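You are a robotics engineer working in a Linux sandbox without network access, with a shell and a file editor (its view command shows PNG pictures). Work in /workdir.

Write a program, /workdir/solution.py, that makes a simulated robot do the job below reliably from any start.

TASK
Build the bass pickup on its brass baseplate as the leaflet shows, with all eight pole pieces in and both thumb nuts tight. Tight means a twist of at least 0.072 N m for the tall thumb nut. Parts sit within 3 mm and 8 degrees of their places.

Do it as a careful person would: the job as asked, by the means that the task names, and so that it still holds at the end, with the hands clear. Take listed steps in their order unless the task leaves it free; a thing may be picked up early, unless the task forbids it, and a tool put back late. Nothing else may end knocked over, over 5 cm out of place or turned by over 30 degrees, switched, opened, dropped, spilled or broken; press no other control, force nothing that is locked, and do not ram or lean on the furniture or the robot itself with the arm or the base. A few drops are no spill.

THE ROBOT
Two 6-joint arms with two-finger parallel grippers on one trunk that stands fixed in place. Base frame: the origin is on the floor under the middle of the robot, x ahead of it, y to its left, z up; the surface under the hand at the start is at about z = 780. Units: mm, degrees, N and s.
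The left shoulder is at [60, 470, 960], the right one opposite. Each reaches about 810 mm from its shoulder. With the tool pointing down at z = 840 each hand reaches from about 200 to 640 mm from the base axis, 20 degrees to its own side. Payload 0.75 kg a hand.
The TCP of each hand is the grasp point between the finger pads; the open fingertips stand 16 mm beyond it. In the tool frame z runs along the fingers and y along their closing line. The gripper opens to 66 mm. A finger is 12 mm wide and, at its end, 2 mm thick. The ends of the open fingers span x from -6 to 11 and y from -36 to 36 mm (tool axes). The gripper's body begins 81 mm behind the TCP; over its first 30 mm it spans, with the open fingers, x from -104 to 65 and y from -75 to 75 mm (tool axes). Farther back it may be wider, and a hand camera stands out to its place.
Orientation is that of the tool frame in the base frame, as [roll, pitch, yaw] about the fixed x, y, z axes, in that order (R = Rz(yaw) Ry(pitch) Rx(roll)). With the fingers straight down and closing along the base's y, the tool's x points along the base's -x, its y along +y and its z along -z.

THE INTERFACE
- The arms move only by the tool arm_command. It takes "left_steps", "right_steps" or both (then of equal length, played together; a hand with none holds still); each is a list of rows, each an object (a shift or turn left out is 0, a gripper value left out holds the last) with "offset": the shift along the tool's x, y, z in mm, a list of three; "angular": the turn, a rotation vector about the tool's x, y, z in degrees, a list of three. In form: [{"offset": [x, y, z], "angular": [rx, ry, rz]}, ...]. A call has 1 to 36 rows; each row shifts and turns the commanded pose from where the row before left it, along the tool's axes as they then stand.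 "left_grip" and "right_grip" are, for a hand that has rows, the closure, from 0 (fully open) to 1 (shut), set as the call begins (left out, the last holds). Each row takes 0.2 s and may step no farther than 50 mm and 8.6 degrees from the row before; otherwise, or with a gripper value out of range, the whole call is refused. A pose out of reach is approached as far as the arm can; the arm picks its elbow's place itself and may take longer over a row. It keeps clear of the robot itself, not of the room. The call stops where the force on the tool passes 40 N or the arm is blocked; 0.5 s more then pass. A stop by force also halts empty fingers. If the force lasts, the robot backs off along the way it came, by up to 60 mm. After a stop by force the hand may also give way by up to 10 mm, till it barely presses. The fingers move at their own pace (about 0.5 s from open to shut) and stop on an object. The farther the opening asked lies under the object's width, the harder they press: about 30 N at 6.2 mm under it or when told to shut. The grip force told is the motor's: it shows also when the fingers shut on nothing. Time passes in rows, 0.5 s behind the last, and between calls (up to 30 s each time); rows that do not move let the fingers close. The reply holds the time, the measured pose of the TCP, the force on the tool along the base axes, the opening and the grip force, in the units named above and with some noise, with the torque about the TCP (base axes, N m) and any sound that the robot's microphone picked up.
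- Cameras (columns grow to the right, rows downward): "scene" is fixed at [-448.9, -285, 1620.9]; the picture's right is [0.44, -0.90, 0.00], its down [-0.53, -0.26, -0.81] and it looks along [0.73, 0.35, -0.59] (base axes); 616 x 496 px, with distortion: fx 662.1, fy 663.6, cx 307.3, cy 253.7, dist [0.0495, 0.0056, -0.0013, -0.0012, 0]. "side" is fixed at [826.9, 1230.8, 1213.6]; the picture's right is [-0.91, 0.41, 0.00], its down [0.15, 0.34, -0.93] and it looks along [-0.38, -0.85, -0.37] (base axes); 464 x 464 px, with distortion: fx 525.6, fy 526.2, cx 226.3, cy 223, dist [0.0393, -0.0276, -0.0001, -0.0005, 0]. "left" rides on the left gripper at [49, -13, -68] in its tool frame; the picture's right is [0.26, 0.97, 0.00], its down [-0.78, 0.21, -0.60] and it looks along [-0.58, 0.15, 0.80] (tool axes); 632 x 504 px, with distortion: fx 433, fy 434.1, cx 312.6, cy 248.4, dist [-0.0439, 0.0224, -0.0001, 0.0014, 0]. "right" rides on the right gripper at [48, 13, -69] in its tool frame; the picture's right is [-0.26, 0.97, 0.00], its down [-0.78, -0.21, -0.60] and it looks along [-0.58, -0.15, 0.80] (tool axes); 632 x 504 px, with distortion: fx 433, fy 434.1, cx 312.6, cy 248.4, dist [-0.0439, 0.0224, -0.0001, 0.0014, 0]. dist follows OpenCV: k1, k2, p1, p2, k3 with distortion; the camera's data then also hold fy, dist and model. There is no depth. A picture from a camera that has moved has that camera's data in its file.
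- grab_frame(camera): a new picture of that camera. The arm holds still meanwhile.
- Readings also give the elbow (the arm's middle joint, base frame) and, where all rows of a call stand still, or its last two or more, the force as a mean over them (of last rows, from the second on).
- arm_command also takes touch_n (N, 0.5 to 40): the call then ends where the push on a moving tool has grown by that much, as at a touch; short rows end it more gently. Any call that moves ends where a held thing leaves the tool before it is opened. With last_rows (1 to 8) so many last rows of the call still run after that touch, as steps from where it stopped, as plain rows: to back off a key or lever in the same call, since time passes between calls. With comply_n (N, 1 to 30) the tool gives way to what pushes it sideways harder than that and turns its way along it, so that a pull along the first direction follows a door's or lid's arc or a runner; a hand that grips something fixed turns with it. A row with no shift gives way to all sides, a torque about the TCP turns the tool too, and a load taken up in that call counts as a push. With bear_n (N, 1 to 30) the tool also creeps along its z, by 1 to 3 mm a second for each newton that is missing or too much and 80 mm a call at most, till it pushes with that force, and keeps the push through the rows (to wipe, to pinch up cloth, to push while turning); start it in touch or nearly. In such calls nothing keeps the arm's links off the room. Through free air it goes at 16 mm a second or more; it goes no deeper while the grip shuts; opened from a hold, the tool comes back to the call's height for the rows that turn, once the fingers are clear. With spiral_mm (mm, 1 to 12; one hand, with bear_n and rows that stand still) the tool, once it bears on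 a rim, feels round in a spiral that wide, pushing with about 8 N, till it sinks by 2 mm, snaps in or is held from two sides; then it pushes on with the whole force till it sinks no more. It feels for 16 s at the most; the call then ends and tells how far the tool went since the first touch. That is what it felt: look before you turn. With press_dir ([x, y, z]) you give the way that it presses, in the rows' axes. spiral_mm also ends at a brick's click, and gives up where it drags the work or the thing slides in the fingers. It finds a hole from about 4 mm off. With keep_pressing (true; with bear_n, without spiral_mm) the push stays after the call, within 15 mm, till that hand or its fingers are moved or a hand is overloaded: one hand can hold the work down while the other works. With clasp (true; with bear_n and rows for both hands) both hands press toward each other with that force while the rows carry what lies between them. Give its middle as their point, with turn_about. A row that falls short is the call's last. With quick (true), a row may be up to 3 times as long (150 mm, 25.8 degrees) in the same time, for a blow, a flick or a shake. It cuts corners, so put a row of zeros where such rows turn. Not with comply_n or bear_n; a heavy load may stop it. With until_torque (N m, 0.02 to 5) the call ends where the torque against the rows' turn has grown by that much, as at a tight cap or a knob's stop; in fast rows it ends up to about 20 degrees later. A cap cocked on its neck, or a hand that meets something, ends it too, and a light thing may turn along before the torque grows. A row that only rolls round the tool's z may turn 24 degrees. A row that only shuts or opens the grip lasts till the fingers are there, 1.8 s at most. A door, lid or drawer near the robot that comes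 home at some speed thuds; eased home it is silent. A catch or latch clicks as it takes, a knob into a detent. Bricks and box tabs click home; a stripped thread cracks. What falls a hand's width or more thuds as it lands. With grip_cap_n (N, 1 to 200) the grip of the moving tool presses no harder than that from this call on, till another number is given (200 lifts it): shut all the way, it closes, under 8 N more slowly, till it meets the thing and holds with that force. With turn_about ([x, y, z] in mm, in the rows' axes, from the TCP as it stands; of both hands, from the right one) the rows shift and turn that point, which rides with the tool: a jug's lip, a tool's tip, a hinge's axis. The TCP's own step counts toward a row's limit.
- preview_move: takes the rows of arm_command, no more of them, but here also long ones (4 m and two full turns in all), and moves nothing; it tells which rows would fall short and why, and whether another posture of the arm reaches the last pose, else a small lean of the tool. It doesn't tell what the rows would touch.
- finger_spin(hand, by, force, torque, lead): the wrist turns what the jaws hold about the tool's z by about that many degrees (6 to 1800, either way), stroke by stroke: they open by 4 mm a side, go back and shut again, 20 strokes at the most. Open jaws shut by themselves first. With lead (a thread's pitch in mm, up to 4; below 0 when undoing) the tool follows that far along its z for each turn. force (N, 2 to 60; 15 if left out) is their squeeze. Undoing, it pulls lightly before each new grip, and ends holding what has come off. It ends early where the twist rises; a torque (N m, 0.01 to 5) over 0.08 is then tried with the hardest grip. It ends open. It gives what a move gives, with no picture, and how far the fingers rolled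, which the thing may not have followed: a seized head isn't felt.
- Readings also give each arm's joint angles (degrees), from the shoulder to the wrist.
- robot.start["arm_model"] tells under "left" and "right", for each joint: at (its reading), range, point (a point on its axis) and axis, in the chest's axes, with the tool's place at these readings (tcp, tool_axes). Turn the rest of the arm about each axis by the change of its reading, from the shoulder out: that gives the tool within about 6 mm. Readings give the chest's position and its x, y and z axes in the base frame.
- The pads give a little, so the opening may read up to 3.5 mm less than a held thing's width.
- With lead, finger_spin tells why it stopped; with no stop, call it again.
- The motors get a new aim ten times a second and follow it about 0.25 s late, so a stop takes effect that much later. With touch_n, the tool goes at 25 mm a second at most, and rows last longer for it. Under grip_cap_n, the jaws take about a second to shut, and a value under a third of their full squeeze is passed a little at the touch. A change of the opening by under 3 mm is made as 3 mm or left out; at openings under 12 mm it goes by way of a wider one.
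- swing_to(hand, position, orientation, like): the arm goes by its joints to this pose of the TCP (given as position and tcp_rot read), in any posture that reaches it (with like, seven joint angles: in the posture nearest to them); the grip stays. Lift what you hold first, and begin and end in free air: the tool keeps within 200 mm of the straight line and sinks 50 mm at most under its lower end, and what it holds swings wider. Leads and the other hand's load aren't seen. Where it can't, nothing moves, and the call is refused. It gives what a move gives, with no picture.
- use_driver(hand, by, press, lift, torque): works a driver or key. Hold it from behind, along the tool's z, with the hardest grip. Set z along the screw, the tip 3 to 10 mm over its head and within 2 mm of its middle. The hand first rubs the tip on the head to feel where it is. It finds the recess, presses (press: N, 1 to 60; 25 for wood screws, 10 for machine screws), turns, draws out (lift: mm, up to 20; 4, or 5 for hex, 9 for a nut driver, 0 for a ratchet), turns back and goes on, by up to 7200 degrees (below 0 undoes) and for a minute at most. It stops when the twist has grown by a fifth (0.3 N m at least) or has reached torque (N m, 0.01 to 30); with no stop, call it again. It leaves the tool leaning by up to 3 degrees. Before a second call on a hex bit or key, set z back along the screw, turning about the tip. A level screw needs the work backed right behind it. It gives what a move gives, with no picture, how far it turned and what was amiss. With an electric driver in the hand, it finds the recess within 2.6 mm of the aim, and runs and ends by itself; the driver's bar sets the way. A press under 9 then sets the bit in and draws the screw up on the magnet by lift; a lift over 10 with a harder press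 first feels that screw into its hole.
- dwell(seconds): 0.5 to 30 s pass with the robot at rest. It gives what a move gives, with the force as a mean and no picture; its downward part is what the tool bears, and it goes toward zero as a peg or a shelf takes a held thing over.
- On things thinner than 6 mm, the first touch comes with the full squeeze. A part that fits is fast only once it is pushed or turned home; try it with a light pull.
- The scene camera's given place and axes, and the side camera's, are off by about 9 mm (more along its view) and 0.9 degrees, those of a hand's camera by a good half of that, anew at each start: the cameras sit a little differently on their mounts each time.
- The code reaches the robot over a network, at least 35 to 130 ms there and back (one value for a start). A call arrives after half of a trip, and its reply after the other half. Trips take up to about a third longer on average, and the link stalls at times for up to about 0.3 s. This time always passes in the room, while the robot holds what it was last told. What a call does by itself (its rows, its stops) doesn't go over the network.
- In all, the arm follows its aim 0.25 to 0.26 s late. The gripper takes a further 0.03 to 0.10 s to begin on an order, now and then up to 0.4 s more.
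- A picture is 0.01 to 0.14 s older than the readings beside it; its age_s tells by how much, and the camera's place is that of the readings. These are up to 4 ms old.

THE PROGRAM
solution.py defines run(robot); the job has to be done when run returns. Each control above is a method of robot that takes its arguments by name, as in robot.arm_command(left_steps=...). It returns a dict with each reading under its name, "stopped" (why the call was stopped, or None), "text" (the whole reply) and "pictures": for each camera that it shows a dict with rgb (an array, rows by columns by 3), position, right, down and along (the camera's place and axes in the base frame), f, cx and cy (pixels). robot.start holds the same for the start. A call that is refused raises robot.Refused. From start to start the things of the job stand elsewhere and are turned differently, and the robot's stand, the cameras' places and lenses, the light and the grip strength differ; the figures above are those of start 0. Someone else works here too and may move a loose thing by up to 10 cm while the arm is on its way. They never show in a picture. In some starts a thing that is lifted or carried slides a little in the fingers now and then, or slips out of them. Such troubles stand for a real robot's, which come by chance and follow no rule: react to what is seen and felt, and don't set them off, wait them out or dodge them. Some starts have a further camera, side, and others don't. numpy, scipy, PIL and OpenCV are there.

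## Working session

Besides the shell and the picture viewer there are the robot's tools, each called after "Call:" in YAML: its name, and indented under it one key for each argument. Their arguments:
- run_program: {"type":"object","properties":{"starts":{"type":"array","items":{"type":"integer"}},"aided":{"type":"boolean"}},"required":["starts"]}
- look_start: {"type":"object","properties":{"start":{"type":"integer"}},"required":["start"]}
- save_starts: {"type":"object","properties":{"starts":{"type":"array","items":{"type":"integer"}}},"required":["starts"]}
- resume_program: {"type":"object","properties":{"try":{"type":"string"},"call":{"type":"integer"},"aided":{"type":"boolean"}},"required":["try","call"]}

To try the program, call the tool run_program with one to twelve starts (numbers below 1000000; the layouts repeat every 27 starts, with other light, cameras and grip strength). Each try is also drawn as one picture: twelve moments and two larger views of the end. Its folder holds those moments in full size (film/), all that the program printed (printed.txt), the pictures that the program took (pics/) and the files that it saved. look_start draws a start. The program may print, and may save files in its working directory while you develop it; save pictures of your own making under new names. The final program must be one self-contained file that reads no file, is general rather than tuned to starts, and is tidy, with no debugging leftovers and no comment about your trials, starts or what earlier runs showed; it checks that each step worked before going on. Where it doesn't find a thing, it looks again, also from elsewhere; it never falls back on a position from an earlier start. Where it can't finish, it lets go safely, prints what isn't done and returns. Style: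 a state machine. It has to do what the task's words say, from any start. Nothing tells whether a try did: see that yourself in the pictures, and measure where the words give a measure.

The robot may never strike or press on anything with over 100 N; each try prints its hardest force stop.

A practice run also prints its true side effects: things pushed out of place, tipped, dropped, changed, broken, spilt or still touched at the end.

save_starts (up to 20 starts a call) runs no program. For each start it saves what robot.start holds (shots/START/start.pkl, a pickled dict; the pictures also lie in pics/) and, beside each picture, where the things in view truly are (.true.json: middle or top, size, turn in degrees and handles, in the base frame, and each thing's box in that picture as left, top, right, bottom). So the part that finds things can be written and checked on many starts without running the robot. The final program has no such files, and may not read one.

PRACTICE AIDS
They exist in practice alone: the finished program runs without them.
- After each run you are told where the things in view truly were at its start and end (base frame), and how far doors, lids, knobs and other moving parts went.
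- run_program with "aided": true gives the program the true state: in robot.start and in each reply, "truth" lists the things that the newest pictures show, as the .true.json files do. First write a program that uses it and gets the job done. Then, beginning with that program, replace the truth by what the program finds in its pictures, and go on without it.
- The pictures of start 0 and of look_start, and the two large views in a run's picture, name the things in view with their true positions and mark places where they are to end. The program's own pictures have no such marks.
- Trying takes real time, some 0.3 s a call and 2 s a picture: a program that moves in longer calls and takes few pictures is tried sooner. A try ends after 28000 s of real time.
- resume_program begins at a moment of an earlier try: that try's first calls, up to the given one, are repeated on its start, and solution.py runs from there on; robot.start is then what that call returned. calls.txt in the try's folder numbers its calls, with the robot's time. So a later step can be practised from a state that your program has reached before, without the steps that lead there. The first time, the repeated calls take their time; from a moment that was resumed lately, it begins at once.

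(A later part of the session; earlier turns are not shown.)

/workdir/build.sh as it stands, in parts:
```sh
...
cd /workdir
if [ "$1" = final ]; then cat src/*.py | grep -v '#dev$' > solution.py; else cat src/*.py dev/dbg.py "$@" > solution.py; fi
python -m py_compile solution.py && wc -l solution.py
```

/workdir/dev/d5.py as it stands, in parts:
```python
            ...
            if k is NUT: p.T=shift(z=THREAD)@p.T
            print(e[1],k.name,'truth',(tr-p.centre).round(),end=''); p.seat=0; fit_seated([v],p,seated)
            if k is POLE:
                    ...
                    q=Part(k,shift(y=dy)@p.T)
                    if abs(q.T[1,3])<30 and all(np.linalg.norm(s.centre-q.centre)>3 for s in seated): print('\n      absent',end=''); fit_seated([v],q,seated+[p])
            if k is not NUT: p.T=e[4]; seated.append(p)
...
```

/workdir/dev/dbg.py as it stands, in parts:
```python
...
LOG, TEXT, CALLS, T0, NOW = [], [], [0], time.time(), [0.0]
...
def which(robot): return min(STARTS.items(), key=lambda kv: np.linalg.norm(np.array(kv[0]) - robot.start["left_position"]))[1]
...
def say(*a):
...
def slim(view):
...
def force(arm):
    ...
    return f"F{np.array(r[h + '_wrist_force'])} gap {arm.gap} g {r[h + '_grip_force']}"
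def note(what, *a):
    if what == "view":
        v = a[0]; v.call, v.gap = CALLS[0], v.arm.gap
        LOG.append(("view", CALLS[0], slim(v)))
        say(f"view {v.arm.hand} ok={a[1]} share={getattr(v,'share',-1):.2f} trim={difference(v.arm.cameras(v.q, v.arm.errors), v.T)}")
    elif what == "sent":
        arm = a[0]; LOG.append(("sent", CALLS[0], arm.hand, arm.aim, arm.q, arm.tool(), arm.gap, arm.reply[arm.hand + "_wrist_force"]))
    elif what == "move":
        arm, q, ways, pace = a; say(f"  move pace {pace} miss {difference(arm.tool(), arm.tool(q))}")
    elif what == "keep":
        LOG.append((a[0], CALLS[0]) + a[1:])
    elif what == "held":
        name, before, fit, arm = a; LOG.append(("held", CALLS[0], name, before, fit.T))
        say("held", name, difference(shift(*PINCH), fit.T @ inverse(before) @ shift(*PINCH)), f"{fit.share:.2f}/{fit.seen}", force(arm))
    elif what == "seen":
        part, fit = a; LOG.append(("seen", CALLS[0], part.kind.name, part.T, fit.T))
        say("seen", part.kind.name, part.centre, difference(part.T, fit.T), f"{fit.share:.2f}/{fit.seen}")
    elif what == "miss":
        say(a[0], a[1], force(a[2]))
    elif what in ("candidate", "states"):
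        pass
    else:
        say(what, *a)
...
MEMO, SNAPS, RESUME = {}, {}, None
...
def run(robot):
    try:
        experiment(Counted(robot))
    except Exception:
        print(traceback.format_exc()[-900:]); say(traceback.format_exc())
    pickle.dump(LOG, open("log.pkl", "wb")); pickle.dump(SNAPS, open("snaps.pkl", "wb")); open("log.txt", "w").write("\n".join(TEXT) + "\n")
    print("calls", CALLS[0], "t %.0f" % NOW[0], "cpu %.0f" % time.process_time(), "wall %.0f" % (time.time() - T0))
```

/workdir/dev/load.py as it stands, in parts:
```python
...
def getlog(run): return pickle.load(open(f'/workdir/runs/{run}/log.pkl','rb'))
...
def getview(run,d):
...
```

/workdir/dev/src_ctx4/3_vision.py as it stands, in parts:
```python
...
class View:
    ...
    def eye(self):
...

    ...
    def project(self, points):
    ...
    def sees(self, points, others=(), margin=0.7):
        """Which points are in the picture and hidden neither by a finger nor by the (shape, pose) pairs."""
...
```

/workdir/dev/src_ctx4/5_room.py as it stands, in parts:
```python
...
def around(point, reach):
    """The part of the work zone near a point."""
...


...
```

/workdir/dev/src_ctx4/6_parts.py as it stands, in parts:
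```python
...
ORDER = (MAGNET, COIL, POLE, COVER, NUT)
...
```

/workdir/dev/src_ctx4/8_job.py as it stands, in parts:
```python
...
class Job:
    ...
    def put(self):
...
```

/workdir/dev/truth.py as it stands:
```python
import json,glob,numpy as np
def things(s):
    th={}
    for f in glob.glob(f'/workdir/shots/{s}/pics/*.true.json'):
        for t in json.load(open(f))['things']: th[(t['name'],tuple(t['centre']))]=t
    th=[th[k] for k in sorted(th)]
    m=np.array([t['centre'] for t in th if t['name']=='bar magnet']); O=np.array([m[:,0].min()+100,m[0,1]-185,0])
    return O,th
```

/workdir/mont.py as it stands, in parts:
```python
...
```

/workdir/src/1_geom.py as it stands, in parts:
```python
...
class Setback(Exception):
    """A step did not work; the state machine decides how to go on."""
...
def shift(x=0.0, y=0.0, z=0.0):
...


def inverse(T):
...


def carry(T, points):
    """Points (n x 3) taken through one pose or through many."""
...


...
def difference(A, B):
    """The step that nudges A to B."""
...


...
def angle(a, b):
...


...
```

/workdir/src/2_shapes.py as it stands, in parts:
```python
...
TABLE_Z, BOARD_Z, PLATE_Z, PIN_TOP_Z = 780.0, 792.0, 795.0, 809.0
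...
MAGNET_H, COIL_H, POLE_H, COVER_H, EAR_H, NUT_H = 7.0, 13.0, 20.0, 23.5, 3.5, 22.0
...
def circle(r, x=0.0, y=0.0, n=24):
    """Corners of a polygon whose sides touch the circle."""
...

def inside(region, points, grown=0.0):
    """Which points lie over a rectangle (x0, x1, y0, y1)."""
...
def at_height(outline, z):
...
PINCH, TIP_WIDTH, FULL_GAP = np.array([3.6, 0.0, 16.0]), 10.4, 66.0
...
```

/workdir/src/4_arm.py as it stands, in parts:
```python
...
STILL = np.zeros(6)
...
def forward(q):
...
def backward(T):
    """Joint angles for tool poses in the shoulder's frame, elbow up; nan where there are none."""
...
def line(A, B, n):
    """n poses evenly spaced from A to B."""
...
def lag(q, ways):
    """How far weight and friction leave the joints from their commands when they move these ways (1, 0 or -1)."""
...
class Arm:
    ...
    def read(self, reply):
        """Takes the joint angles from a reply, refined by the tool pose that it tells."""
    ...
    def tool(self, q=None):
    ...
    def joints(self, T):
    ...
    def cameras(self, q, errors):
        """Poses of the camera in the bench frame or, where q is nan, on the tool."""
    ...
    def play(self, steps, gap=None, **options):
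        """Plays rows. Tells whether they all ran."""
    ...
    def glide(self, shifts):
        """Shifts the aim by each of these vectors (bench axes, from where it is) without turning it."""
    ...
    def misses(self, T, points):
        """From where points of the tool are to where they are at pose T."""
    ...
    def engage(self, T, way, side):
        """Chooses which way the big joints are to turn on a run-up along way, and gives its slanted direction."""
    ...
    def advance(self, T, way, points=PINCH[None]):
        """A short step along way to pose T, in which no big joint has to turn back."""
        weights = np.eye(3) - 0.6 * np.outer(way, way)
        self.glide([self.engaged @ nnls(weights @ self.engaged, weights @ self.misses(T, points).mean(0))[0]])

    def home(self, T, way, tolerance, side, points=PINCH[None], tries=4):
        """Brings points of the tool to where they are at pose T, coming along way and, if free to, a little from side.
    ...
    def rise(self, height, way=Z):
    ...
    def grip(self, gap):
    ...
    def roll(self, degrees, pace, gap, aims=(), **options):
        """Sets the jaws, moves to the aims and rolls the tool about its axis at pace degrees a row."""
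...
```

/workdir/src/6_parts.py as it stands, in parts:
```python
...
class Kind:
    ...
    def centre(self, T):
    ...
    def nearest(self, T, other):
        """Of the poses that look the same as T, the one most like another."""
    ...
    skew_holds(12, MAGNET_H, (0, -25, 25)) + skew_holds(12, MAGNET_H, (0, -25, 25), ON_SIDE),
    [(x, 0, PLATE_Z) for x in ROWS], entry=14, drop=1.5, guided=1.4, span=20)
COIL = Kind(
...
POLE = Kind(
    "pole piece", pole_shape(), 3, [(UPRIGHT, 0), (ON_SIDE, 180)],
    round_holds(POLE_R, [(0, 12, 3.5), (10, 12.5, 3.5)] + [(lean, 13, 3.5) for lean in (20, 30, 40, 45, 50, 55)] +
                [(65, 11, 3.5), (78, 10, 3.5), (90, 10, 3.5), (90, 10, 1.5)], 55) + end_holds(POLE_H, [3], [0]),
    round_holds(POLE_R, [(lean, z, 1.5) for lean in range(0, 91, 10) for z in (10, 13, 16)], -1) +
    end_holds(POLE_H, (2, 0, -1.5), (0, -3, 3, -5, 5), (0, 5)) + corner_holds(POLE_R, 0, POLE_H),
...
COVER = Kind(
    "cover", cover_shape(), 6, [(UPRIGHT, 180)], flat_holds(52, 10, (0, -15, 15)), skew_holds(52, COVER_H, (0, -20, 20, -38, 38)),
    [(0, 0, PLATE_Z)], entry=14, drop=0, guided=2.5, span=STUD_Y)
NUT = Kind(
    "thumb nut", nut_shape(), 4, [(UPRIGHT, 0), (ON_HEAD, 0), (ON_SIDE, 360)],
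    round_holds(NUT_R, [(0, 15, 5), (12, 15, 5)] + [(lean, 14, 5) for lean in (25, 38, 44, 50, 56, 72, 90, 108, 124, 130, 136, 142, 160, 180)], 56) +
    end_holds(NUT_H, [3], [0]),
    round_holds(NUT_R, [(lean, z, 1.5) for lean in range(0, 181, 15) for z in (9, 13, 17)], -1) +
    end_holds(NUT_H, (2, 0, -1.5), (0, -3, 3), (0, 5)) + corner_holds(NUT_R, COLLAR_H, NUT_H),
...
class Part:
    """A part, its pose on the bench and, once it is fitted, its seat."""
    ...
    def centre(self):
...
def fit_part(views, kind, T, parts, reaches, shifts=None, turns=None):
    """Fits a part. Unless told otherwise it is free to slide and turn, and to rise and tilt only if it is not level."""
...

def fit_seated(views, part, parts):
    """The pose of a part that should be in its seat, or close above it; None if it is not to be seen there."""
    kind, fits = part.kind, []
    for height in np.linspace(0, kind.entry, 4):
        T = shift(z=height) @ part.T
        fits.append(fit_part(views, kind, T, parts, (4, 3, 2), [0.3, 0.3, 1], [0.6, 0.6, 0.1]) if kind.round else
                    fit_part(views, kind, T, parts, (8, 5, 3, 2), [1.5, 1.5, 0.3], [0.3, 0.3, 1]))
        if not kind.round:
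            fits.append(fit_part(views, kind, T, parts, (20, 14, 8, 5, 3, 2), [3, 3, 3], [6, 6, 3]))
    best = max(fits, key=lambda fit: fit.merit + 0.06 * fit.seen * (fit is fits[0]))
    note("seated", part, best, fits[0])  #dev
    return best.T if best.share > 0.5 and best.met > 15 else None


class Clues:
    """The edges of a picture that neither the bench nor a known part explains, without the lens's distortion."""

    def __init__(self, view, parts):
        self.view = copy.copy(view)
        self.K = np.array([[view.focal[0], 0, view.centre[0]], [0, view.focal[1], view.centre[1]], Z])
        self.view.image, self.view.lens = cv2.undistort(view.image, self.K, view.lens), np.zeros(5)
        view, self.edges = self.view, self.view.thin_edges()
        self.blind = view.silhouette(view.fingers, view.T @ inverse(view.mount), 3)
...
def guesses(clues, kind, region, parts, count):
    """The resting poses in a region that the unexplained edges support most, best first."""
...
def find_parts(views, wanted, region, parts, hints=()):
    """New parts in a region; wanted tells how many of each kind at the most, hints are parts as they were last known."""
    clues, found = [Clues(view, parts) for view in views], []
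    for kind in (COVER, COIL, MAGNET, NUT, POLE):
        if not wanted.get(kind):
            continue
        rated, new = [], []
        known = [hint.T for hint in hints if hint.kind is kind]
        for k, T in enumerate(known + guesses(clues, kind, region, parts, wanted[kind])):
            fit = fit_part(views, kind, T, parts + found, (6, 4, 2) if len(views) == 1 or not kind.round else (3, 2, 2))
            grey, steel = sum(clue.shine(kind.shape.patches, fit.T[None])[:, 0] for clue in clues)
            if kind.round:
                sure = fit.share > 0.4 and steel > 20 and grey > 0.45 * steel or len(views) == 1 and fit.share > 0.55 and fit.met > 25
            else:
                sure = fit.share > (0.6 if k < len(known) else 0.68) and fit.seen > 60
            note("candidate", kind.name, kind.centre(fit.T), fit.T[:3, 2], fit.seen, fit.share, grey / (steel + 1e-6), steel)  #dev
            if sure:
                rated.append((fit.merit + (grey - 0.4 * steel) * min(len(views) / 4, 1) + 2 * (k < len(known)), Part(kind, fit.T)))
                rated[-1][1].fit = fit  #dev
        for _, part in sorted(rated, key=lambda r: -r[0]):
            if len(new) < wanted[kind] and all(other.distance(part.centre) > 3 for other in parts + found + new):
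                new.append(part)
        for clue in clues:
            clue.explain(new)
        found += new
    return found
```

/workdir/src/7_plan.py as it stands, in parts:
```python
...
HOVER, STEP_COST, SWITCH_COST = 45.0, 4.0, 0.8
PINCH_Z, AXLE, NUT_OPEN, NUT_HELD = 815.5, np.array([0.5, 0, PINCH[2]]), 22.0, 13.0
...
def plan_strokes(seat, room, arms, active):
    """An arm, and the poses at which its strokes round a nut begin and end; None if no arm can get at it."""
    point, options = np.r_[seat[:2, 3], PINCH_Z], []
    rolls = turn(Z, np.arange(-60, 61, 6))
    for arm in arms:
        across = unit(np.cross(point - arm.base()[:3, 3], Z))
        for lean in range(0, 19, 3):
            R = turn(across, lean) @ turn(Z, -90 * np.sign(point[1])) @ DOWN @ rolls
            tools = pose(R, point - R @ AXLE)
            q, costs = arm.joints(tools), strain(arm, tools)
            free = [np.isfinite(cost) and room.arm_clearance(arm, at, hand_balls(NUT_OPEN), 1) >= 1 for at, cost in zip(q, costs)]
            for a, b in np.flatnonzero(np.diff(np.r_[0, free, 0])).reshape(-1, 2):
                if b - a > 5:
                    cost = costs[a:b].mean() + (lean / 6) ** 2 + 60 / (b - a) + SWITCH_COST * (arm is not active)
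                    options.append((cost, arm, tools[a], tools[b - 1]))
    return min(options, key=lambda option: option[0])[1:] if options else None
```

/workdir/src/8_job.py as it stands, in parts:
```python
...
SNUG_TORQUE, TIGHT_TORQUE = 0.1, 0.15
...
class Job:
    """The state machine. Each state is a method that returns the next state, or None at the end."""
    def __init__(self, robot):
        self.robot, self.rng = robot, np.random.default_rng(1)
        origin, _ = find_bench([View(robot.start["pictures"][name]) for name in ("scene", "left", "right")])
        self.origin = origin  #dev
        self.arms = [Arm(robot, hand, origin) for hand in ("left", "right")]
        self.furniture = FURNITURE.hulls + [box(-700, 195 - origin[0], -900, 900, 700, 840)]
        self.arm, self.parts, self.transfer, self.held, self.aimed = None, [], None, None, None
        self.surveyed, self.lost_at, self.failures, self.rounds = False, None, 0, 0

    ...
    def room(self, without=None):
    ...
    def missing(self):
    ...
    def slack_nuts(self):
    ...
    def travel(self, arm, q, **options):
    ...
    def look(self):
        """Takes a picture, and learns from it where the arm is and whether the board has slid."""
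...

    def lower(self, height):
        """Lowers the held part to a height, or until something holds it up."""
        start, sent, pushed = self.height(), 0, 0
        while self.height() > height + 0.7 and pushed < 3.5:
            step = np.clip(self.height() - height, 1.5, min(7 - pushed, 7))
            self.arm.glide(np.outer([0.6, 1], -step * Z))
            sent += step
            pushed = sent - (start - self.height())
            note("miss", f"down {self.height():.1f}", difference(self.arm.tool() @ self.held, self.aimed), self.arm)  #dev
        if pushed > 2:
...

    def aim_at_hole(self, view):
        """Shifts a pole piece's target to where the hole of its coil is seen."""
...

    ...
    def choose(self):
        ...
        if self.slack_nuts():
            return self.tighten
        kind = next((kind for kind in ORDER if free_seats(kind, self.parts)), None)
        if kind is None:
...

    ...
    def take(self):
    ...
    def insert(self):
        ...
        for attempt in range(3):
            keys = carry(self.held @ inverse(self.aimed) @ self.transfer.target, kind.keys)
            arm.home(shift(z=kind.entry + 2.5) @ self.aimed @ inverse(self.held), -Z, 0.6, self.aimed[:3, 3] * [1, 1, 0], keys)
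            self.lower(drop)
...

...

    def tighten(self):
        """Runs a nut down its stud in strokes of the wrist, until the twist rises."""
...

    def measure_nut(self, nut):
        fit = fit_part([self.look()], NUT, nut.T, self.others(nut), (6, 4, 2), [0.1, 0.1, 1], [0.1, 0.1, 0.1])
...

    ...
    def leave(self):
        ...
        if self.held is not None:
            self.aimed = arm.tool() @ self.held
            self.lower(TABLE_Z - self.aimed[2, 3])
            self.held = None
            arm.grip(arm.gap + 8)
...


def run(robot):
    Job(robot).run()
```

```bash
cd /workdir; export OPENBLAS_NUM_THREADS=1; cat > dev/t2.py <<'E'
exec(open('dev/load.py').read())
for run in sys.argv[1:]:
    L=getlog(run); O,_=things(int(run.split('start')[1])); last=None
    for e in L:
        if e[0]=='truth':
            m=[(tuple((np.array(t['centre'])-O).round(1)),t['yaw'],t['tilt']) for t in e[2] if 'magnet' in t['name'] and abs(t['centre'][1]-O[1])<8 and t['centre'][2]<810]
            if m and m!=last: print(run,e[1],*[(np.array(c),y,t) for c,y,t in m]); last=m
E
python dev/t2.py 013_start5 013_start11 013_start12 013_start13 013_start18 | sed 's/array//g; s/  */ /g' | awk '$2<200' | cut -c1-150; grep -h "held magnet\|^.* take \[" runs/013_start{5,11,13}/log.txt | sed 's/  */ /g' | cut -c1-120 | head -30
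```

```text
013_start5 60 (([-12., 0., 800.]), -90.0, 0)
013_start5 63 (([-12., 0., 798.]), -90.0, 0)
013_start5 91 (([-12., 0., 798.]), -90.0, 0) (([ 11., -1., 800.]), -90.0, 1)
013_start5 94 (([-12., 0., 798.]), -90.0, 0) (([ 10., 1., 798.]), -90.0, 0)
013_start5 123 (([-12., 0., 798.]), -90.0, 0) (([ 10., 0., 798.]), -90.0, 0)
013_start5 125 (([-12., -1., 798.]), -90.0, 1) (([ 10., 0., 798.]), -90.0, 0)
013_start5 129 (([-12., -1., 798.]), -90.0, 0) (([ 10., 0., 798.]), -90.0, 0)
013_start5 164 (([-12., -1., 798.]), -90.0, 1) (([ 10., 0., 798.]), -90.0, 0)
013_start5 167 (([-12., -1., 798.]), -90.0, 0) (([ 11., 0., 798.]), -90.0, 0)
013_start5 197 (([-11., -1., 798.]), -90.0, 1) (([ 11., 0., 798.]), -90.0, 0)
013_start11 55 (([-11., 0., 799.]), -90.0, 0)
013_start11 58 (([-11., 0., 798.]), -90.0, 0)
013_start11 94 (([-11., 0., 798.]), -90.0, 0) (([ 11., -1., 801.]), -90.0, 0)
013_start11 97 (([-12., 1., 798.]), -90.0, 0) (([ 11., 0., 798.]), -90.0, 0)
013_start11 155 (([-11., 0., 798.]), -90.0, 0) (([ 11., -1., 798.]), -90.0, 0)
013_start11 157 (([-12., 0., 798.]), -91.0, 0) (([ 11., -1., 798.]), -90.0, 0)
013_start11 187 (([-12., 0., 798.]), -90.0, 1) (([ 11., -1., 798.]), -90.0, 0)
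013_start11 190 (([-12., 0., 798.]), -90.0, 0) (([ 11., -1., 798.]), -90.0, 0)
013_start12 70 (([-11., 0., 799.]), -90.0, 0)
013_start12 73 (([-12., 0., 798.]), -90.0, 0)
013_start12 96 (([-12., -1., 798.]), -90.0, 0) (([ 12., 0., 798.]), -90.0, 0)
013_start12 99 (([-12., 0., 798.]), -90.0, 0) (([ 11., 0., 798.]), -90.0, 0)
013_start12 136 (([-12., -1., 798.]), -90.0, 0) (([ 11., 0., 798.]), -90.0, 0)
013_start12 168 (([-13., -1., 798.]), -90.0, 0) (([ 11., 0., 798.]), -90.0, 0)
013_start12 170 (([-12., -1., 798.]), -90.0, 1) (([ 12., -1., 798.]), -90.0, 0)
013_start12 171 (([-13., -1., 798.]), -90.0, 1) (([ 12., -1., 798.]), -90.0, 0)
013_start12 174 (([-13., -1., 798.]), -90.0, 0) (([ 11., -1., 798.]), -90.0, 0)
013_start13 66 (([ -9., -2., 801.]), -91.0, 2)
013_start13 69 (([-10., -1., 800.]), -91.0, 14)
013_start13 98 (([-10., -1., 800.]), -91.0, 14) (([ 12., -1., 799.]), -90.0, 0)
013_start13 101 (([-10., -1., 800.]), -91.0, 14) (([ 12., -1., 798.]), -90.0, 0)
013_start13 128 (([-11., -1., 800.]), -90.0, 5) (([ 11., 0., 798.]), -90.0, 0)
013_start13 133 (([-12., -1., 798.]), -91.0, 1) (([ 12., -1., 798.]), -90.0, 0)
013_start13 136 (([-12., -1., 798.]), -91.0, 0) (([ 12., -1., 798.]), -90.0, 0)
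013_start13 167 (([-12., -1., 798.]), -90.0, 0) (([ 12., -1., 798.]), -90.0, 0)
013_start13 169 (([-13., -1., 798.]), -90.0, 1) (([ 11., -1., 798.]), -90.0, 0)
013_start13 173 (([-13., -1., 798.]), -90.0, 0) (([ 11., -1., 798.]), -90.0, 0)
013_start18 54 (([-12., 1., 799.]), -90.0, 1)
013_start18 57 (([-11., 1., 798.]), -90.0, 0)
013_start18 82 (([-11., 1., 798.]), -90.0, 0) (([ 11., 1., 799.]), -90.0, 0)
013_start18 85 (([-12., 1., 798.]), -90.0, 0) (([ 11., 1., 798.]), -90.0, 0)
[40] 99s take [ 1.12 0.33 0.57 0.2 -0.2 0.3 ] F[-0.5 -0.5 3.2] gap 24.2 g 0.0
[43] 101s held magnet [ 0. 0.29 0.27 -0.12 -0.09 -0.21] 0.93/40 F[-0.3 0.6 -6.1] gap 10.9 g 33.1
[45] 104s held magnet [-0. -0.02 0.27 -0.35 -0.03 0.05] 1.00/40 F[-6.3 7.5 -0.2] gap 10.9 g 33.3
[72] 133s take [ 0.58 0.63 0.91 0.14 -0.06 0.53] F[ 0.6 -0.9 3.7] gap 23.8 g 0.1
[75] 136s held magnet [ 0. 0.27 -0.02 0.51 -0.04 -0.18] 0.92/39 F[-0.4 -0.6 -6.3] gap 10.9 g 33.1
[77] 139s held magnet [ 0. 0.04 0.22 0.07 -0.06 -0.02] 0.97/39 F[-6.5 7.7 -0.2] gap 10.9 g 33.2
[107] 174s take [ 0.57 -1.28 0.08 0.25 0.43 0.35] F[-0.6 -0.4 2.7] gap 33.9 g 0.0
[139] 218s take [ 1.67 -0.99 0.32 -0.2 -0.7 0.32] F[-6.3 1.9 2.4] gap 33.9 g 0.0
[176] 264s take [ 0.68 0.39 0.48 -0.03 -0.35 -0. ] F[ 0.4 -1.5 3.3] gap 21.8 g 0.1
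[209] 302s take [ 0.22 0.5 -0.1 0.28 0.07 0.05] F[ 2.8 -1. 4.2] gap 21.8 g 0.1
[253] 353s take [0.39 0.41 0.25 0.2 0.5 0.14] F[ 1.7 -2. 3.2] gap 21.8 g 0.0
[289] 396s take [ 0.13 -0.12 -0.16 0.09 -0.18 0.1 ] F[-8.8 9.9 2.2] gap 64.4 g 0.1
[328] 459s take [-0.27 -0.06 -0.33 0.19 -0.31 0.2 ] F[ 6.2 -7.8 -3.7] gap 29.6 g 0.1
[363] 502s take [-0.23 0.56 -0.35 0.09 -0.07 -0.05] F[ 1.7 -1.2 2.9] gap 29.6 g 0.1
[38] 92s take [0.28 0.05 0.2 0.01 0.18 0.3 ] F[ 0.3 -0.7 3. ] gap 24.1 g 0.0
[41] 94s held magnet [-0.06 0.28 0.13 -0.28 -0.11 -0.23] 0.93/61 F[-1.3 -0.3 -5.7] gap 10.8 g 33.3
[43] 97s held magnet [-0.05 -0.02 0.26 -0.17 -0.03 0.04] 0.97/61 F[-7.9 9.2 0. ] gap 10.8 g 33.1
[67] 121s take [ 0.55 0.73 -0.47 0.19 -0.07 -0.24] F[ 1.5 -0.6 2.5] gap 23.8 g 0.0
[70] 124s held magnet [-0.11 0.32 0.03 -0.36 -0.51 0.16] 0.93/60 F[ 0.3 0.6 -6.5] gap 10.8 g 33.1
[72] 126s held magnet [-0.12 0.1 0.88 -0.24 -0.51 0.09] 0.95/60 F[-10.1 11.5 -1.1] gap 10.8 g 33.3
[106] 162s take [ 0.61 0.82 -1.15 -0.02 -0.12 0.21] F[ 0.8 -2.1 3. ] gap 33.8 g 0.1
[139] 196s take [ 1.75 -2.29 1.87 -0.05 -0.34 -0.03] F[-2.1 3.2 3.2] gap 33.7 g 0.0
[171] 238s take [ 0.47 0.58 0.91 -0.06 -0.08 0.17] F[ 1.9 -3.3 3.3] gap 21.8 g 0.1
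[199] 266s take [-0.19 2.84 -0.53 -0.1 -0.21 0.2 ] F[0.1 0.3 2.5] gap 22.0 g 0.0
[259] 344s take [-0.87 0.91 -0.08 -0.02 -0.16 -0.13] F[ 3. -2.9 2.1] gap 22.0 g 0.0
[296] 389s take [-0.51 0.05 -0.5 0.15 -0.27 0.16] F[-7.3 -4.2 2.3] gap 66.0 g 0.1
[321] 420s take [ 0.18 -0.2 0.6 0.05 -0.27 -0.1 ] F[-4.8 -3. 3.5] gap 24.8 g 0.1
[351] 455s take [ 0.05 0.07 0.11 0.82 -0.69 -0.11] F[-5.2 -7.4 1.8] gap 29.8 g 0.1
[391] 755s take [ 0.49 0.45 -0.02 -0.07 -0.15 0.39] F[-7.2 4.5 2.4] gap 30.0 g 0.0
[414] 779s take [ 0.53 -0.71 0.08 0.07 -0.22 0.41] F[ 9.5 -11.9 -5.1] gap 29.8 g 0.0
```

```bash
cd /workdir; export OPENBLAS_NUM_THREADS=1; cat > dev/d6.py <<'E'
exec(open('dev/load.py').read())
KIND={k.name:k for k in ORDER}
def note(w,*a):
    if w=='candidate': print('     ',(a[1]-p.centre).round(1),a[2].round(2),'%.2f/%d g %.2f/%d'%(a[4],a[3],a[5],a[6]))
for a in sys.argv[1:]:
    run,cs=a.split(':'); run=run.replace('s','_start')
    V={e[1]:e[2] for e in getlog(run) if e[0]=='view'}; H={e[1]:e for e in getlog(run) if e[0]=='seen'}
    for c in map(int,cs.split(',')):
        e=H[c]; k=KIND[e[2]]; v=getview(run,V[c]); p=Part(k,e[3]); print(a,c)
        f=find_parts([v],{k:1},around(p.centre,15),[],[p]); print('  ->',[(x.centre-p.centre).round(1) for x in f])
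E
python dev/d6.py 013s11:342 013s12:323,431 013s13:369,437
```

```text
013s11:342 342
      [ 3.2 -1.   0.2] [ 0. -0.  1.] 0.57/100 g -5.38/10
      [ 5.3 -0.  -2.5] [-0.67 -0.74  0.  ] 0.36/83 g 0.61/172
      [17.  -8.7 -2.5] [-0.65 -0.76  0.  ] 0.38/81 g 0.54/171
      [ 23.5 -19.   -2.5] [0.65 0.76 0.  ] 0.52/86 g 0.50/168
      [ 2.2 -2.8 -2.5] [0.64 0.77 0.  ] 0.37/78 g 0.59/168
      [  6.9 -19.2  -2.5] [0.66 0.75 0.  ] 0.48/102 g 0.34/168
      [-5.6  1.1 -2.5] [-0.68 -0.74  0.  ] 0.27/86 g 0.46/172
      [-1.4  6.  -2.5] [-0.16  0.99  0.  ] 0.21/87 g 0.66/109
  -> [array([ 23.5, -19. ,  -2.5])]
013s12:323,431 323
      [-0.1  0.8  0. ] [ 0. -0.  1.] 0.51/84 g 0.17/173
  -> []
013s12:323,431 431
      [ 0.5  2.9 -0.1] [ 0. -0.  1.] 0.57/76 g -9.71/2
      [ 3.3  6.6 -0. ] [-0. -0.  1.] 0.73/73 g -10.03/2
      [-9.6  5.1 -2.5] [-1.    0.09 -0.  ] 0.54/94 g 0.00/75
      [ -8.5 -15.8  -2.5] [-1.   0.1  0. ] 0.48/96 g 0.05/83
  -> [array([ 3.3,  6.6, -0. ])]
013s13:369,437 369
      [-0.4  0.7  0. ] [-0. -0.  1.] 0.43/98 g -0.27/57
      [-7.8  1.  -2.5] [0.36 0.93 0.  ] 0.57/77 g 0.33/187
      [-6.   5.7 -2.5] [-0.43 -0.9   0.  ] 0.46/89 g 0.29/182
  -> [array([-7.8,  1. , -2.5])]
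013s13:369,437 437
      [-2.   2.2  0.2] [-0.  0.  1.] 0.70/99 g -7.02/5
      [-3.5  3.3  0.1] [-0.  0.  1.] 0.74/102 g -7.28/5
  -> [array([-3.5,  3.3,  0.1])]
```

```bash
cd /workdir; export OPENBLAS_NUM_THREADS=1; python - <<'E'
import re
p='src/6_parts.py'; s=open(p).read()
a=s.index('def fit_seated'); b=s.index('class Clues')
s=s[:a]+'''def is_hollow(view, T):
    """Whether a picture shows a dark hole where the bright top of a pole piece should be."""
    top, rim = (carry(T, at_height(circle(r), z)) for r, z in ((2.5, POLE_H), (7.5, COIL_H)))
    if not view.sees(np.vstack([top, rim])).all():
        return False
    top, rim = (np.median(view.image[tuple(view.project(points).astype(int).T[::-1])].min(1)) for points in (top, rim))
    return top < 0.55 * rim


def fit_seated(views, part, parts):
    """The pose of a part that should be in its seat, or close above it; None if it is not to be seen there."""
    kind = part.kind
    tight = ([0.3, 0.3, 0.3], [0.6, 0.6, 0.1]) if kind.round else ([1.5, 1.5, 0.3], [0.3, 0.3, 1])
    loose = ([0.3, 0.3, 1], [0.6, 0.6, 0.1]) if kind.round else ([3, 3, 3], [6, 6, 3])
    best = first = max((fit_part(views, kind, shift(x) @ part.T, parts, (5, 3, 2), *tight) for x in (0, -0.7, 0.7)), key=lambda f: f.merit)
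    if first.share < (0.5 if kind.round else 0.68):
        raised = [fit_part(views, kind, shift(z=height) @ part.T, parts, (4, 3, 2) if kind.round else (20, 14, 8, 5, 3, 2), *loose)
                  for height in np.linspace(0, kind.entry, 4)]
        best = max([first] + raised, key=lambda fit: fit.merit + 0.1 * fit.seen * (fit is first))
    note("seated", part, best, first)  #dev
    hollow = kind is POLE and any(is_hollow(view, best.T) for view in views)
    return best.T if best.share > 0.45 and best.met > 15 and not hollow else None


'''+s[b:]
old=s[s.index("        known = [hint.T for hint"):s.index("        for _, part in sorted(rated")]
new='''        known = [shift(*step) @ hint.T for hint in hints if hint.kind is kind for step in (0 * X, 2 * X, -2 * X, 2 * Y, -2 * Y)]
        for k, T in enumerate(known + guesses(clues, kind, region, parts, wanted[kind])):
            fit = fit_part(views, kind, T, parts + found, (6, 4, 2) if close or not kind.round else (3, 2, 2))
            grey, steel = sum(clue.shine(kind.shape.patches, fit.T[None])[:, 0] for clue in clues)
            allowance = 0.1 * (k < len(known))
            if kind.round:
                sure = fit.share > 0.4 and steel > 20 and grey > 0.45 * steel or close and fit.share > 0.55 - allowance and fit.met > 25
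            else:
                sure = fit.share > 0.68 - allowance and fit.seen > 60
            note("candidate", kind.name, kind.centre(fit.T), fit.T[:3, 2], fit.seen, fit.share, grey / (steel + 1e-6), steel)  #dev
            if sure and inside(region, kind.centre(fit.T), 6):
                shine = (grey - 0.4 * steel) * min((len(views) - 1) / 3, 1)
                rated.append((fit.merit + shine + 0.6 * allowance * fit.seen, Part(kind, fit.T)))
                rated[-1][1].fit = fit  #dev
'''
s=s.replace(old,new).replace("    clues, found = [Clues(view, parts) for view in views], []","    clues, close, found = [Clues(view, parts) for view in views], len(views) == 1, []")
s=s.replace("entry=14, drop=1.5, guided=1.4","entry=14, drop=1.5, guided=1.7")
open(p,'w').write(s)
E
python dev/d6.py 013s11:342 013s12:323 013s13:369 | cut -c1-90
sed -i 's/p.seat=0; fit_seated(\[v\],p,seated)/p.seat=0; print(" NONE"*(fit_seated([v],p,seated) is None),end="")/; s/fit_seated(\[v\],q,seated+\[p\])/print(" NONE"*(fit_seated([v],q,seated+[p]) is None),end="")/' dev/d5.py
timeout 500 python dev/d5.py 013_start5 013_start11 013_start12 013_start13 013_start18 2>&1 | grep "seated\|NONE" | cut -c1-200
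```

```text
013s11:342 342
      [ 3.2 -1.   0.2] [ 0. -0.  1.] 0.57/100 g -5.38/10
      [ 3.7 -1.2  0.1] [ 0. -0.  1.] 0.50/100 g -5.39/10
      [ 0.3 -1.7 -0. ] [ 0. -0.  1.] 0.30/102 g -4.34/11
      [ 0.7  1.3 -0. ] [0. 0. 1.] 0.51/100 g -4.51/11
      [ 2.3 -3.2 -0. ] [ 0. -0.  1.] 0.37/102 g -4.94/11
      [ 5.3 -0.  -2.5] [-0.67 -0.74  0.  ] 0.36/83 g 0.61/172
      [17.  -8.7 -2.5] [-0.65 -0.76  0.  ] 0.38/81 g 0.54/171
      [ 23.5 -19.   -2.5] [0.65 0.76 0.  ] 0.52/86 g 0.50/168
      [ 2.2 -2.8 -2.5] [0.64 0.77 0.  ] 0.37/78 g 0.59/168
      [  6.9 -19.2  -2.5] [0.66 0.75 0.  ] 0.48/102 g 0.34/168
      [-5.6  1.1 -2.5] [-0.68 -0.74  0.  ] 0.27/86 g 0.46/172
      [-1.4  6.  -2.5] [-0.16  0.99  0.  ] 0.21/87 g 0.66/109
  -> [array([ 3.2, -1. ,  0.2])]
013s12:323 323
      [-0.1  0.8  0. ] [ 0. -0.  1.] 0.51/84 g 0.17/173
      [-0.1  0.8  0. ] [ 0. -0.  1.] 0.51/84 g 0.17/173
      [-0.1  0.8  0. ] [ 0. -0.  1.] 0.51/84 g 0.17/173
      [-0.1  0.8  0. ] [ 0. -0.  1.] 0.52/84 g 0.17/173
      [ 0.2 -1.9 -0. ] [ 0. -0.  1.] 0.14/84 g 0.19/174
  -> [array([-0.1,  0.8,  0. ])]
013s13:369 369
      [-0.4  0.7  0. ] [-0. -0.  1.] 0.43/98 g -0.27/57
      [ 0.9  0.2 -0. ] [-0. -0.  1.] 0.53/98 g -0.31/57
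      [-3.   1.6  0.2] [-0.  0.  1.] 0.88/97 g -0.19/55
      [-3.   1.8  0.1] [0. 0. 1.] 0.60/98 g -0.19/55
      [ 0.4 -1.7  0. ] [0. 0. 1.] 0.35/98 g -0.42/57
      [-7.8  1.  -2.5] [0.36 0.93 0.  ] 0.57/77 g 0.33/187
      [-6.   5.7 -2.5] [-0.43 -0.9   0.  ] 0.46/89 g 0.29/182
  -> [array([-3. ,  1.6,  0.2])]
63 magnet truth [-0.  0. -0.]   seated best 0.84/128 first 0.84/128 [-0.5 -0.3  0.1 -0.2 -0.   0. ]
94 magnet truth [-2.  1. -0.]   seated best 0.87/75 first 0.87/75 [-1.1  0.5 -0.2 -0.  -0.  -0.2]
129 coil truth [-0.  0. -0.]   seated best 0.92/169 first 0.92/169 [-0.4 -0.6  0.5 -0.4 -0.2 -0.1]
167 coil truth [-0.  0. -0.]   seated best 0.96/185 first 0.96/185 [ 0.1 -0.9  0.1 -0.7 -0.3 -0.1]
200 pole piece truth [-0.  0.  0.]   seated best 0.79/47 first 0.79/47 [ 0.3  0.3 -0.2 -0.2 -0.1  0. ]
      absent   seated best 0.50/48 first 0.50/48 [-1.4  0.6 -0.3 -0.2 -0.3 -0. ] NONE
239 pole piece truth [0. 0. 0.]   seated best 0.81/48 first 0.81/48 [ 0.7  0.2 -0.1 -0.3 -0.1 -0. ]
      absent   seated best 0.21/48 first 0.21/48 [-1.   0.2 -0.1 -0.1 -0.2 -0. ] NONE
279 pole piece truth [ 0. -0.  0.]   seated best 0.77/48 first 0.77/48 [ 1.1 -0.1  0.1  0.1  0.1 -0. ]
      absent   seated best 0.77/48 first 0.77/48 [-0.8  0.6  0.1 -0.4 -0.4 -0. ] NONE
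318 cover truth [2. 1. 0.]   seated best 0.79/188 first 0.79/188 [ 1.7  1.   0.6 -0.  -0.1  0. ]
398 thumb nut truth [-1.  5.  0.]   seated best 0.32/76 first 0.32/76 [-0.2 -0.   0.   0.2  0.  -0. ] NONE
58 magnet truth [ 0.  0. -0.]   seated best 0.91/115 first 0.91/115 [ 0.4  0.1 -0.3 -0.2 -0.1 -0.3]
97 magnet truth [-0.  0. -0.]   seated best 0.97/89 first 0.97/89 [-0.1 -0.8 -0.4 -0.1 -0.1  0.2]
130 coil truth [-0.  1. -0.]   seated best 0.93/179 first 0.93/179 [ 0.   0.1  0.2 -0.8 -0.2 -0.2]
161 coil truth [-0. -1. -0.]   seated best 0.95/186 first 0.95/186 [ 0.1 -1.1  0.2 -0.7 -0.4 -0.2]
190 pole piece truth [0. 0. 0.]   seated best 0.73/48 first 0.73/48 [ 0.6  0.1 -0.1 -0.2 -0.1 -0. ]
      absent   seated best 0.78/9 first 0.25/12 [ 0.   0.1 12.6  0.1 -0.  -0. ] NONE
249 pole piece truth [ 0. -0.  0.]   seated best 0.60/48 first 0.60/48 [ 0.2 -0.1  0.2  0.  -0.   0. ]
      absent   seated best 0.55/11 first 0.55/11 [-0.6  0.4 -0.1 -0.2  0.  -0. ] NONE
286 pole piece truth [ 0. -0.  0.]   seated best 0.60/48 first 0.60/48 [ 0.6  0.1  0.  -0.   0.  -0. ]
      absent   seated best 1.00/1 first 1.00/1 [-0.7 -0.  -0.   0.  -0.   0. ] NONE
312 cover truth [1. 0. 0.]   seated best 0.84/210 first 0.84/210 [ 0.8  0.2  0.3  0.1 -0.2 -0.2]
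380 thumb nut truth [2. 2. 0.]   seated best 0.92/84 first 0.92/84 [ 0.2  0.2  0.2 -0.2  0.2  0. ]
476 thumb nut truth [ 21.  -5. -10.]   seated best 0.27/78 first 0.27/78 [ 0.3  0.1  0.  -0.  -0.1  0. ] NONE
73 magnet truth [-0.  0. -0.]   seated best 0.80/137 first 0.80/137 [-0.6 -0.2  0.5 -0.1 -0.  -0.4]
99 magnet truth [-0.  0. -0.]   seated best 0.96/92 first 0.96/92 [-0.1 -0.1  0.2 -0.3 -0.   0.2]
139 coil truth [-0. -1. -0.]   seated best 0.95/181 first 0.95/181 [-0.  -0.9  0.7 -0.4 -0.5 -0.2]
174 coil truth [-0. -1. -0.]   seated best 0.91/116 first 0.91/116 [-0.4 -1.1  0.2 -0.5  0.1 -0. ]
253 pole piece truth [-0. -0.  0.]   seated best 0.83/48 first 0.83/48 [ 0.1  0.3 -0.1 -0.1 -0.2  0. ]
      absent   seated best 0.52/48 first 0.52/48 [-1.7 -0.3 -0.4  0.2 -0.7 -0. ] NONE
297 cover truth [1. 0. 0.]   seated best 0.90/235 first 0.90/235 [ 1.3  0.4  0.7 -0.  -0.2 -0.3]
376 thumb nut truth [18. -5. -8.]   seated best 0.24/84 first 0.24/84 [ 0.6  0.  -0.2 -0.4  0.2  0. ] NONE
482 thumb nut truth [-98.  72. -11.]   seated best 0.23/78 first 0.23/78 [ 0.1  0.5 -0.   0.  -0.1  0. ] NONE
69 magnet truth [ 2. -1.  2.]   seated best 0.71/105 first 0.71/105 [ 1.6 -0.3  0.  -0.  -0.5 -0.5]
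101 magnet truth [ 0. -1. -0.]   seated best 0.83/98 first 0.83/98 [ 1.1  0.3 -0.3 -0.  -0.1  0.1]
136 coil truth [-0.  0. -0.]   seated best 0.88/193 first 0.88/193 [ 0.  -0.4  0.6 -0.6  0.  -0.5]
173 coil truth [-0. -1. -0.]   seated best 0.93/172 first 0.93/172 [-0.  -0.1  0.4  0.7  0.1  0.1]
233 pole piece truth [2. 0. 0.]   seated best 0.79/48 first 0.79/48 [ 1.1  0.5  0.4 -0.3  0.2 -0. ]
      absent   seated best 0.58/48 first 0.58/48 [-1.  -0.6 -0.1  0.5 -0.4  0. ] NONE
      absent   seated best 0.53/19 first 0.37/27 [ 0.4 -0.3 13.1 -0.2 -0.2 -0. ] NONE
265 pole piece truth [ 0. -0.  0.]   seated best 0.77/48 first 0.77/48 [ 0.9 -0.3  0.   0.2  0.1  0. ]
      absent   seated best 0.48/48 first 0.48/48 [-0.2 -0.7 -0.2  0.3 -0.2  0. ] NONE
295 pole piece truth [ 0. -2.  0.]   seated best 0.65/48 first 0.65/48 [ 0.5 -0.4  0.   0.2  0.2  0. ]
      absent   seated best 0.52/48 first 0.52/48 [-0.4 -0.8 -0.3  0.5 -0.3 -0. ] NONE
      absent   seated best 0.52/21 first 0.52/21 [ 0.9 -0.2 -0.   0.2  0.1 -0. ] NONE
338 cover truth [1. 2. 0.]   seated best 0.72/204 first 0.72/204 [0.9 1.  1.  0.3 0.1 0.1]
406 thumb nut truth [ 7.  8. -2.]   seated best 0.23/82 first 0.23/82 [ 0.1 -0.2  0.1  0.   0.3 -0. ] NONE
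57 magnet truth [ 0.  1. -0.]   seated best 0.82/134 first 0.82/134 [ 0.3  0.8 -0.1 -0.3 -0.2 -0.2]
85 magnet truth [-0.  1. -0.]   seated best 0.84/132 first 0.84/132 [-0.6  0.4 -0.  -0.2 -0.2  0.2]
```

```bash
cd /workdir; export OPENBLAS_NUM_THREADS=1; python - <<'E'
p='src/6_parts.py'; s=open(p).read()
s=s.replace("if first.share < (0.5 if kind.round else 0.68):","if first.share < (0.5 if kind.round else 0.78):").replace("fit.merit + 0.1 * fit.seen * (fit is first)","fit.merit + 0.08 * fit.seen * (fit is first)")
open(p,'w').write(s)
p='src/4_arm.py'; s=open(p).read()
s=s.replace('''        """A short step along way to pose T, in which no big joint has to turn back."""
        weights = np.eye(3) - 0.6 * np.outer(way, way)
        self.glide([self.engaged @ nnls(weights @ self.engaged, weights @ self.misses(T, points).mean(0))[0]])
''','''        """Makes and gives a short step along way to pose T, in which no big joint has to turn back."""
        weights = np.eye(3) - 0.6 * np.outer(way, way)
        step = self.engaged @ nnls(weights @ self.engaged, weights @ self.misses(T, points).mean(0))[0]
        self.glide([step])
        return step
''')
open(p,'w').write(s)
p='src/8_job.py'; s=open(p).read()
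old=s[s.index("    def lower(self, height):"):s.index("    def aim_at_hole")]
new='''    def keys(self):
        """The points of the held part that have to meet the seat, in the tool's frame."""
        return carry(self.held @ inverse(self.aimed) @ self.transfer.target, self.transfer.part.kind.keys)

    def lower(self, height):
        """Lowers the held part to a height, or until something holds it up."""
        start, sent, pushed = self.height(), 0, 0
        for _ in range(40):
            if self.height() < height + 0.7 or pushed > 3.5:
                break
            step = np.clip(0.7 * (self.height() - height), 1.5, min(6.5 - pushed, 6))
            sent -= self.arm.advance(shift(z=self.height() - step) @ self.aimed @ inverse(self.held), -Z, self.keys())[2]
            pushed = sent - (start - self.height())
            note("miss", f"down {self.height():.1f}", difference(self.arm.tool() @ self.held, self.aimed), self.arm)  #dev
        if pushed > 2:
            self.arm.glide([(pushed - 1) * Z])

'''
s=s.replace(old,new)
s=s.replace('''            keys = carry(self.held @ inverse(self.aimed) @ self.transfer.target, kind.keys)
''','').replace("self.aimed[:3, 3] * [1, 1, 0], keys)","self.aimed[:3, 3] * [1, 1, 0], self.keys())")
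old=s[s.index("    def tighten(self):"):s.index("    def measure_nut")]
new='''    def align(self):
        """Sets the open fingers round a slack nut."""
        self.nut = self.slack_nuts()[0]
        self.strokes = plan_strokes(self.nut.T, self.room(self.nut), self.arms, self.arm)
        if self.strokes is None:
            raise Setback("no arm can get at the thumb nut")
        arm, middle, span = self.strokes
        note("strokes", arm.hand, span, angle(middle[:3, 2], -Z))  #dev
        self.travel(arm, arm.joints(shift(z=HOVER) @ middle), gap=NUT_OPEN)
        self.look()
        arm.home(shift(z=14) @ middle, -Z, 0.8, middle[:3, 3] * Y, tries=3)
        for height in (9, 5, 2, 0):
            arm.advance(shift(z=height) @ middle, -Z)
        return self.run_down

    def rolled(self):
        """How far the hand is into its stroke, in degrees."""
        arm, middle, span = self.strokes
        return span / 2 + difference(np.eye(4), inverse(middle) @ arm.tool())[5]

    def run_down(self):
        """Runs the nut down its stud in strokes of the wrist, until the twist rises."""
        arm, middle, span = self.strokes
        offset, miss = np.zeros(6), np.zeros(6)
        for stroke in range(int(3600 / span)):
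            goal = np.r_[arm.joints(middle)[:5], backward(arm.aim)[5]]
            offset += 0.3 * miss
            arm.roll(-self.rolled(), 23.9, NUT_OPEN, [forward(goal - lag(goal, STILL) + offset + miss * [1, 1.5, 1, 0, 0, 0])])
            if stroke % 3 == 0:
                self.measure_nut(self.nut)
            miss = np.r_[(arm.joints(middle) - arm.q)[:5], 0]
            note("stroke", self, miss)  #dev
            if np.linalg.norm(carry(middle, AXLE[None]) - carry(arm.tool(), AXLE[None])) > 3.5:
                raise Setback("the hand has strayed from the thumb nut")
            turned = arm.roll(span, 23.9, NUT_HELD, until_torque=SNUG_TORQUE)
            note("stroke", self, miss)  #dev
            if not turned:
                return self.tighten
        raise Setback("the thumb nut does not get tight")

    def tighten(self):
        """Gives the nut its last twist slowly, and checks that it is down on the cover."""
        arm, _, span = self.strokes
        arm.roll(-max(self.rolled() - span / 4, 5), 12, NUT_OPEN)
        self.measure_nut(self.nut)
        stopped = not arm.roll(span / 2, 3, NUT_HELD, until_torque=TIGHT_TORQUE)
        note("snug", self, stopped)  #dev
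        self.nut.tight = stopped
        arm.grip(NUT_OPEN)
        arm.rise(HOVER)
        self.measure_nut(self.nut)
        return self.choose

'''
s=s.replace(old,new).replace("            return self.tighten\n        kind = next","            return self.align\n        kind = next")
s=s.replace("self.surveyed, self.lost_at, self.failures","self.nut, self.strokes = None, None\n        self.surveyed, self.lost_at, self.failures")
s=s.replace('''            self.aimed = arm.tool() @ self.held
            self.lower(TABLE_Z - self.aimed[2, 3])
''','''            self.aimed = self.transfer.target = arm.tool() @ self.held
            arm.engage(arm.tool(), -Z, X)
            self.lower(TABLE_Z - self.aimed[2, 3])
''')
open(p,'w').write(s)
p='src/7_plan.py'; s=open(p).read()
s=s.replace('"""An arm, and the poses at which its strokes round a nut begin and end; None if no arm can get at it."""','"""An arm, its pose in the middle of a stroke round a nut, and the stroke\'s span; None if no arm can get at it."""')
s=s.replace("options.append((cost, arm, tools[a], tools[b - 1]))","options.append((cost, arm, line(tools[a], tools[b - 1], 3)[1], 6.0 * (b - 1 - a)))")
open(p,'w').write(s)

p='dev/dbg.py'; s=open(p).read()
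a=s.index('def note(what'); b=s.index('def run(robot)')
s=s[:a]+'''def truths(job, name, near=None):
    t = next((t[2] for t in LOG[::-1] if t[0] == "truth"), [])
    c = [(np.array(x["centre"]) - job.origin, x["yaw"], x["tilt"]) for x in t if name in x["name"]]
    return min(c, key=lambda c: np.linalg.norm(c[0] - near), default=None) if near is not None else c
def note(what, *a):
    if what == "view":
        v = a[0]; v.call, v.gap = CALLS[0], v.arm.gap
        LOG.append(("view", CALLS[0], slim(v)))
        say(f"view {v.arm.hand} ok={a[1]} share={getattr(v,'share',-1):.2f} trim={difference(v.arm.cameras(v.q, v.arm.errors), v.T)}")
    elif what == "state":
        job, state = a; name, t = state.__name__, job.transfer; JOB[:] = [job]
        say("==", name, *((t.part.kind.name, t.part.centre, t.arm.hand, "seat", t.seat, "makeshift" * t.makeshift, "lean %.0f" % angle(t.take.tool[:3, 2], -Z), "open %.1f/%.1f" % (t.take.width, t.take.opening), "cpu %.0f" % time.process_time()) if name == "approach" else ()))
        if name == "approach": LOG.append(("parts", CALLS[0], [(p.kind.name, p.T, p.seat) for p in job.parts], t.take.tool))
        HOOK(job, name)
    elif what == "sent":
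        arm = a[0]; LOG.append(("sent", CALLS[0], arm.hand, arm.aim, arm.q, arm.tool(), arm.gap, arm.reply[arm.hand + "_wrist_force"]))
    elif what == "move":
        arm, q, ways, pace = a; say(f"  move pace {pace} miss {difference(arm.tool(), arm.tool(q))}")
    elif what == "home":
        arm, T, way, points, lead, off = a; say("home", arm.misses(T, points).mean(0), difference(arm.tool(), T)[3:], "lead", lead - way, "off %.2f" % off)
    elif what == "keep":
        LOG.append((a[0], CALLS[0]) + a[1:])
    elif what == "stock":
        job = a[0]; say("stock", {k.name: n for k, n in job.missing().items() if n}); LOG.append(("stock", CALLS[0], [(p.kind.name, p.T, p.seat) for p in job.parts]))
    elif what == "held":
        name, before, fit, hand, arm = a; LOG.append(("held", CALLS[0], name, before, inverse(hand) @ fit.T))
        say("held", name, difference(shift(*PINCH), inverse(hand) @ fit.T @ inverse(before) @ shift(*PINCH)), f"{fit.share:.2f}/{fit.seen}", force(arm))
    elif what == "seen":
        part, found = a; LOG.append(("seen", CALLS[0], part.kind.name, part.T, found[0].T if found else part.T))
        say("seen", part.kind.name, part.centre, *((found[0].centre - part.centre, "%.0f deg" % np.linalg.norm(difference(part.T, part.kind.nearest(found[0].T, part.T))[3:]), f"{found[0].fit.share:.2f}/{found[0].fit.seen}") if found else ("NONE",)))
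    elif what == "seated":
        part, best, first = a; LOG.append(("seen", CALLS[0], part.kind.name, part.T, best.T))
        say("seated", part.kind.name, part.seat, difference(part.T, best.T), f"{best.share:.2f}/{best.seen} first {first.share:.2f}", "truth", truths(JOB[0], part.kind.name.split()[-1], part.centre))
    elif what == "put":
        t = a[0]; say("put seat", t.seat, t.target[:3, 3], "up", t.target[2, :3], "lean %.0f open %.1f drop %.1f" % (angle(t.put.tool[:3, 2], -Z), t.put.opening, t.put.drop))
    elif what == "stroke":
        job, miss = a; arm, middle, span = job.strokes
        say("stroke %.0f" % job.rolled(), carry(middle, AXLE[None])[0] - carry(arm.tool(), AXLE[None])[0], miss[:5], force(arm), "M", arm.reply[arm.hand + "_wrist_torque"])
    elif what == "snug":
        job = a[0]; say("snug", a[1], "%.1f" % job.rolled(), force(job.arm), "M", job.arm.reply[job.arm.hand + "_wrist_torque"]); HOOK(job, "snug")
    elif what == "nut":
        job, fit = a; LOG.append(("seen", CALLS[0], NUT.name, job.nut.T, fit.T)); say("nut", fit.T[:3, 3], f"{fit.share:.2f}/{fit.seen}", "truth", truths(job, "nut", job.nut.centre))
    elif what == "miss":
        say(a[0], a[1], force(a[2]))
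    elif what in ("candidate", "states"):
        pass
    else:
        say(what, *a)
JOB = []
def HOOK(job, name): pass
_print = print
def print(*a):
    say("PRINT", *a); _print(f"[{CALLS[0]}]", *a)
'''+s[b:]
s=s.replace('pickle.dump(SNAPS, open("snaps.pkl", "wb")); ','')
s=s.replace('print(traceback.format_exc()[-900:]); say','_print(traceback.format_exc()[-900:]); say').replace('    print("calls"','    _print("calls"')
open(p,'w').write(s)
E
cat > dev/x7.py <<'E'
def experiment(robot):
    global HOOK, ORDER, free_seats
    s = which(robot); job = Job(robot)
    if s in (0, 7, 9, 10, 22):
        real = free_seats
        free_seats = lambda kind, parts: real(kind, parts) if kind in (COVER, NUT) else []
    def HOOK(job, name):
        if name == "snug" and sum(p.tight for p in job.parts) == 1 and s in (0, 7, 9, 10, 22):
            arm = job.arm
            for gap in (NUT_HELD, 0):
                arm.roll(-max(job.rolled() - 5, 5), 12, NUT_OPEN); arm.grip(gap); job.measure_nut(job.nut)
                for k in range(14):
                    arm.play([np.eye(6)[5] * 3, STILL, STILL])
                    say("ramp", gap, k, "%.2f" % job.rolled(), "cmd-q %.2f" % (backward(arm.aim)[5] - arm.q[5]), force(arm), "M", arm.reply[arm.hand + "_wrist_torque"])
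                job.measure_nut(job.nut)
    job.run()
E
./build.sh dev/x7.py
```

```text
2136 solution.py
```

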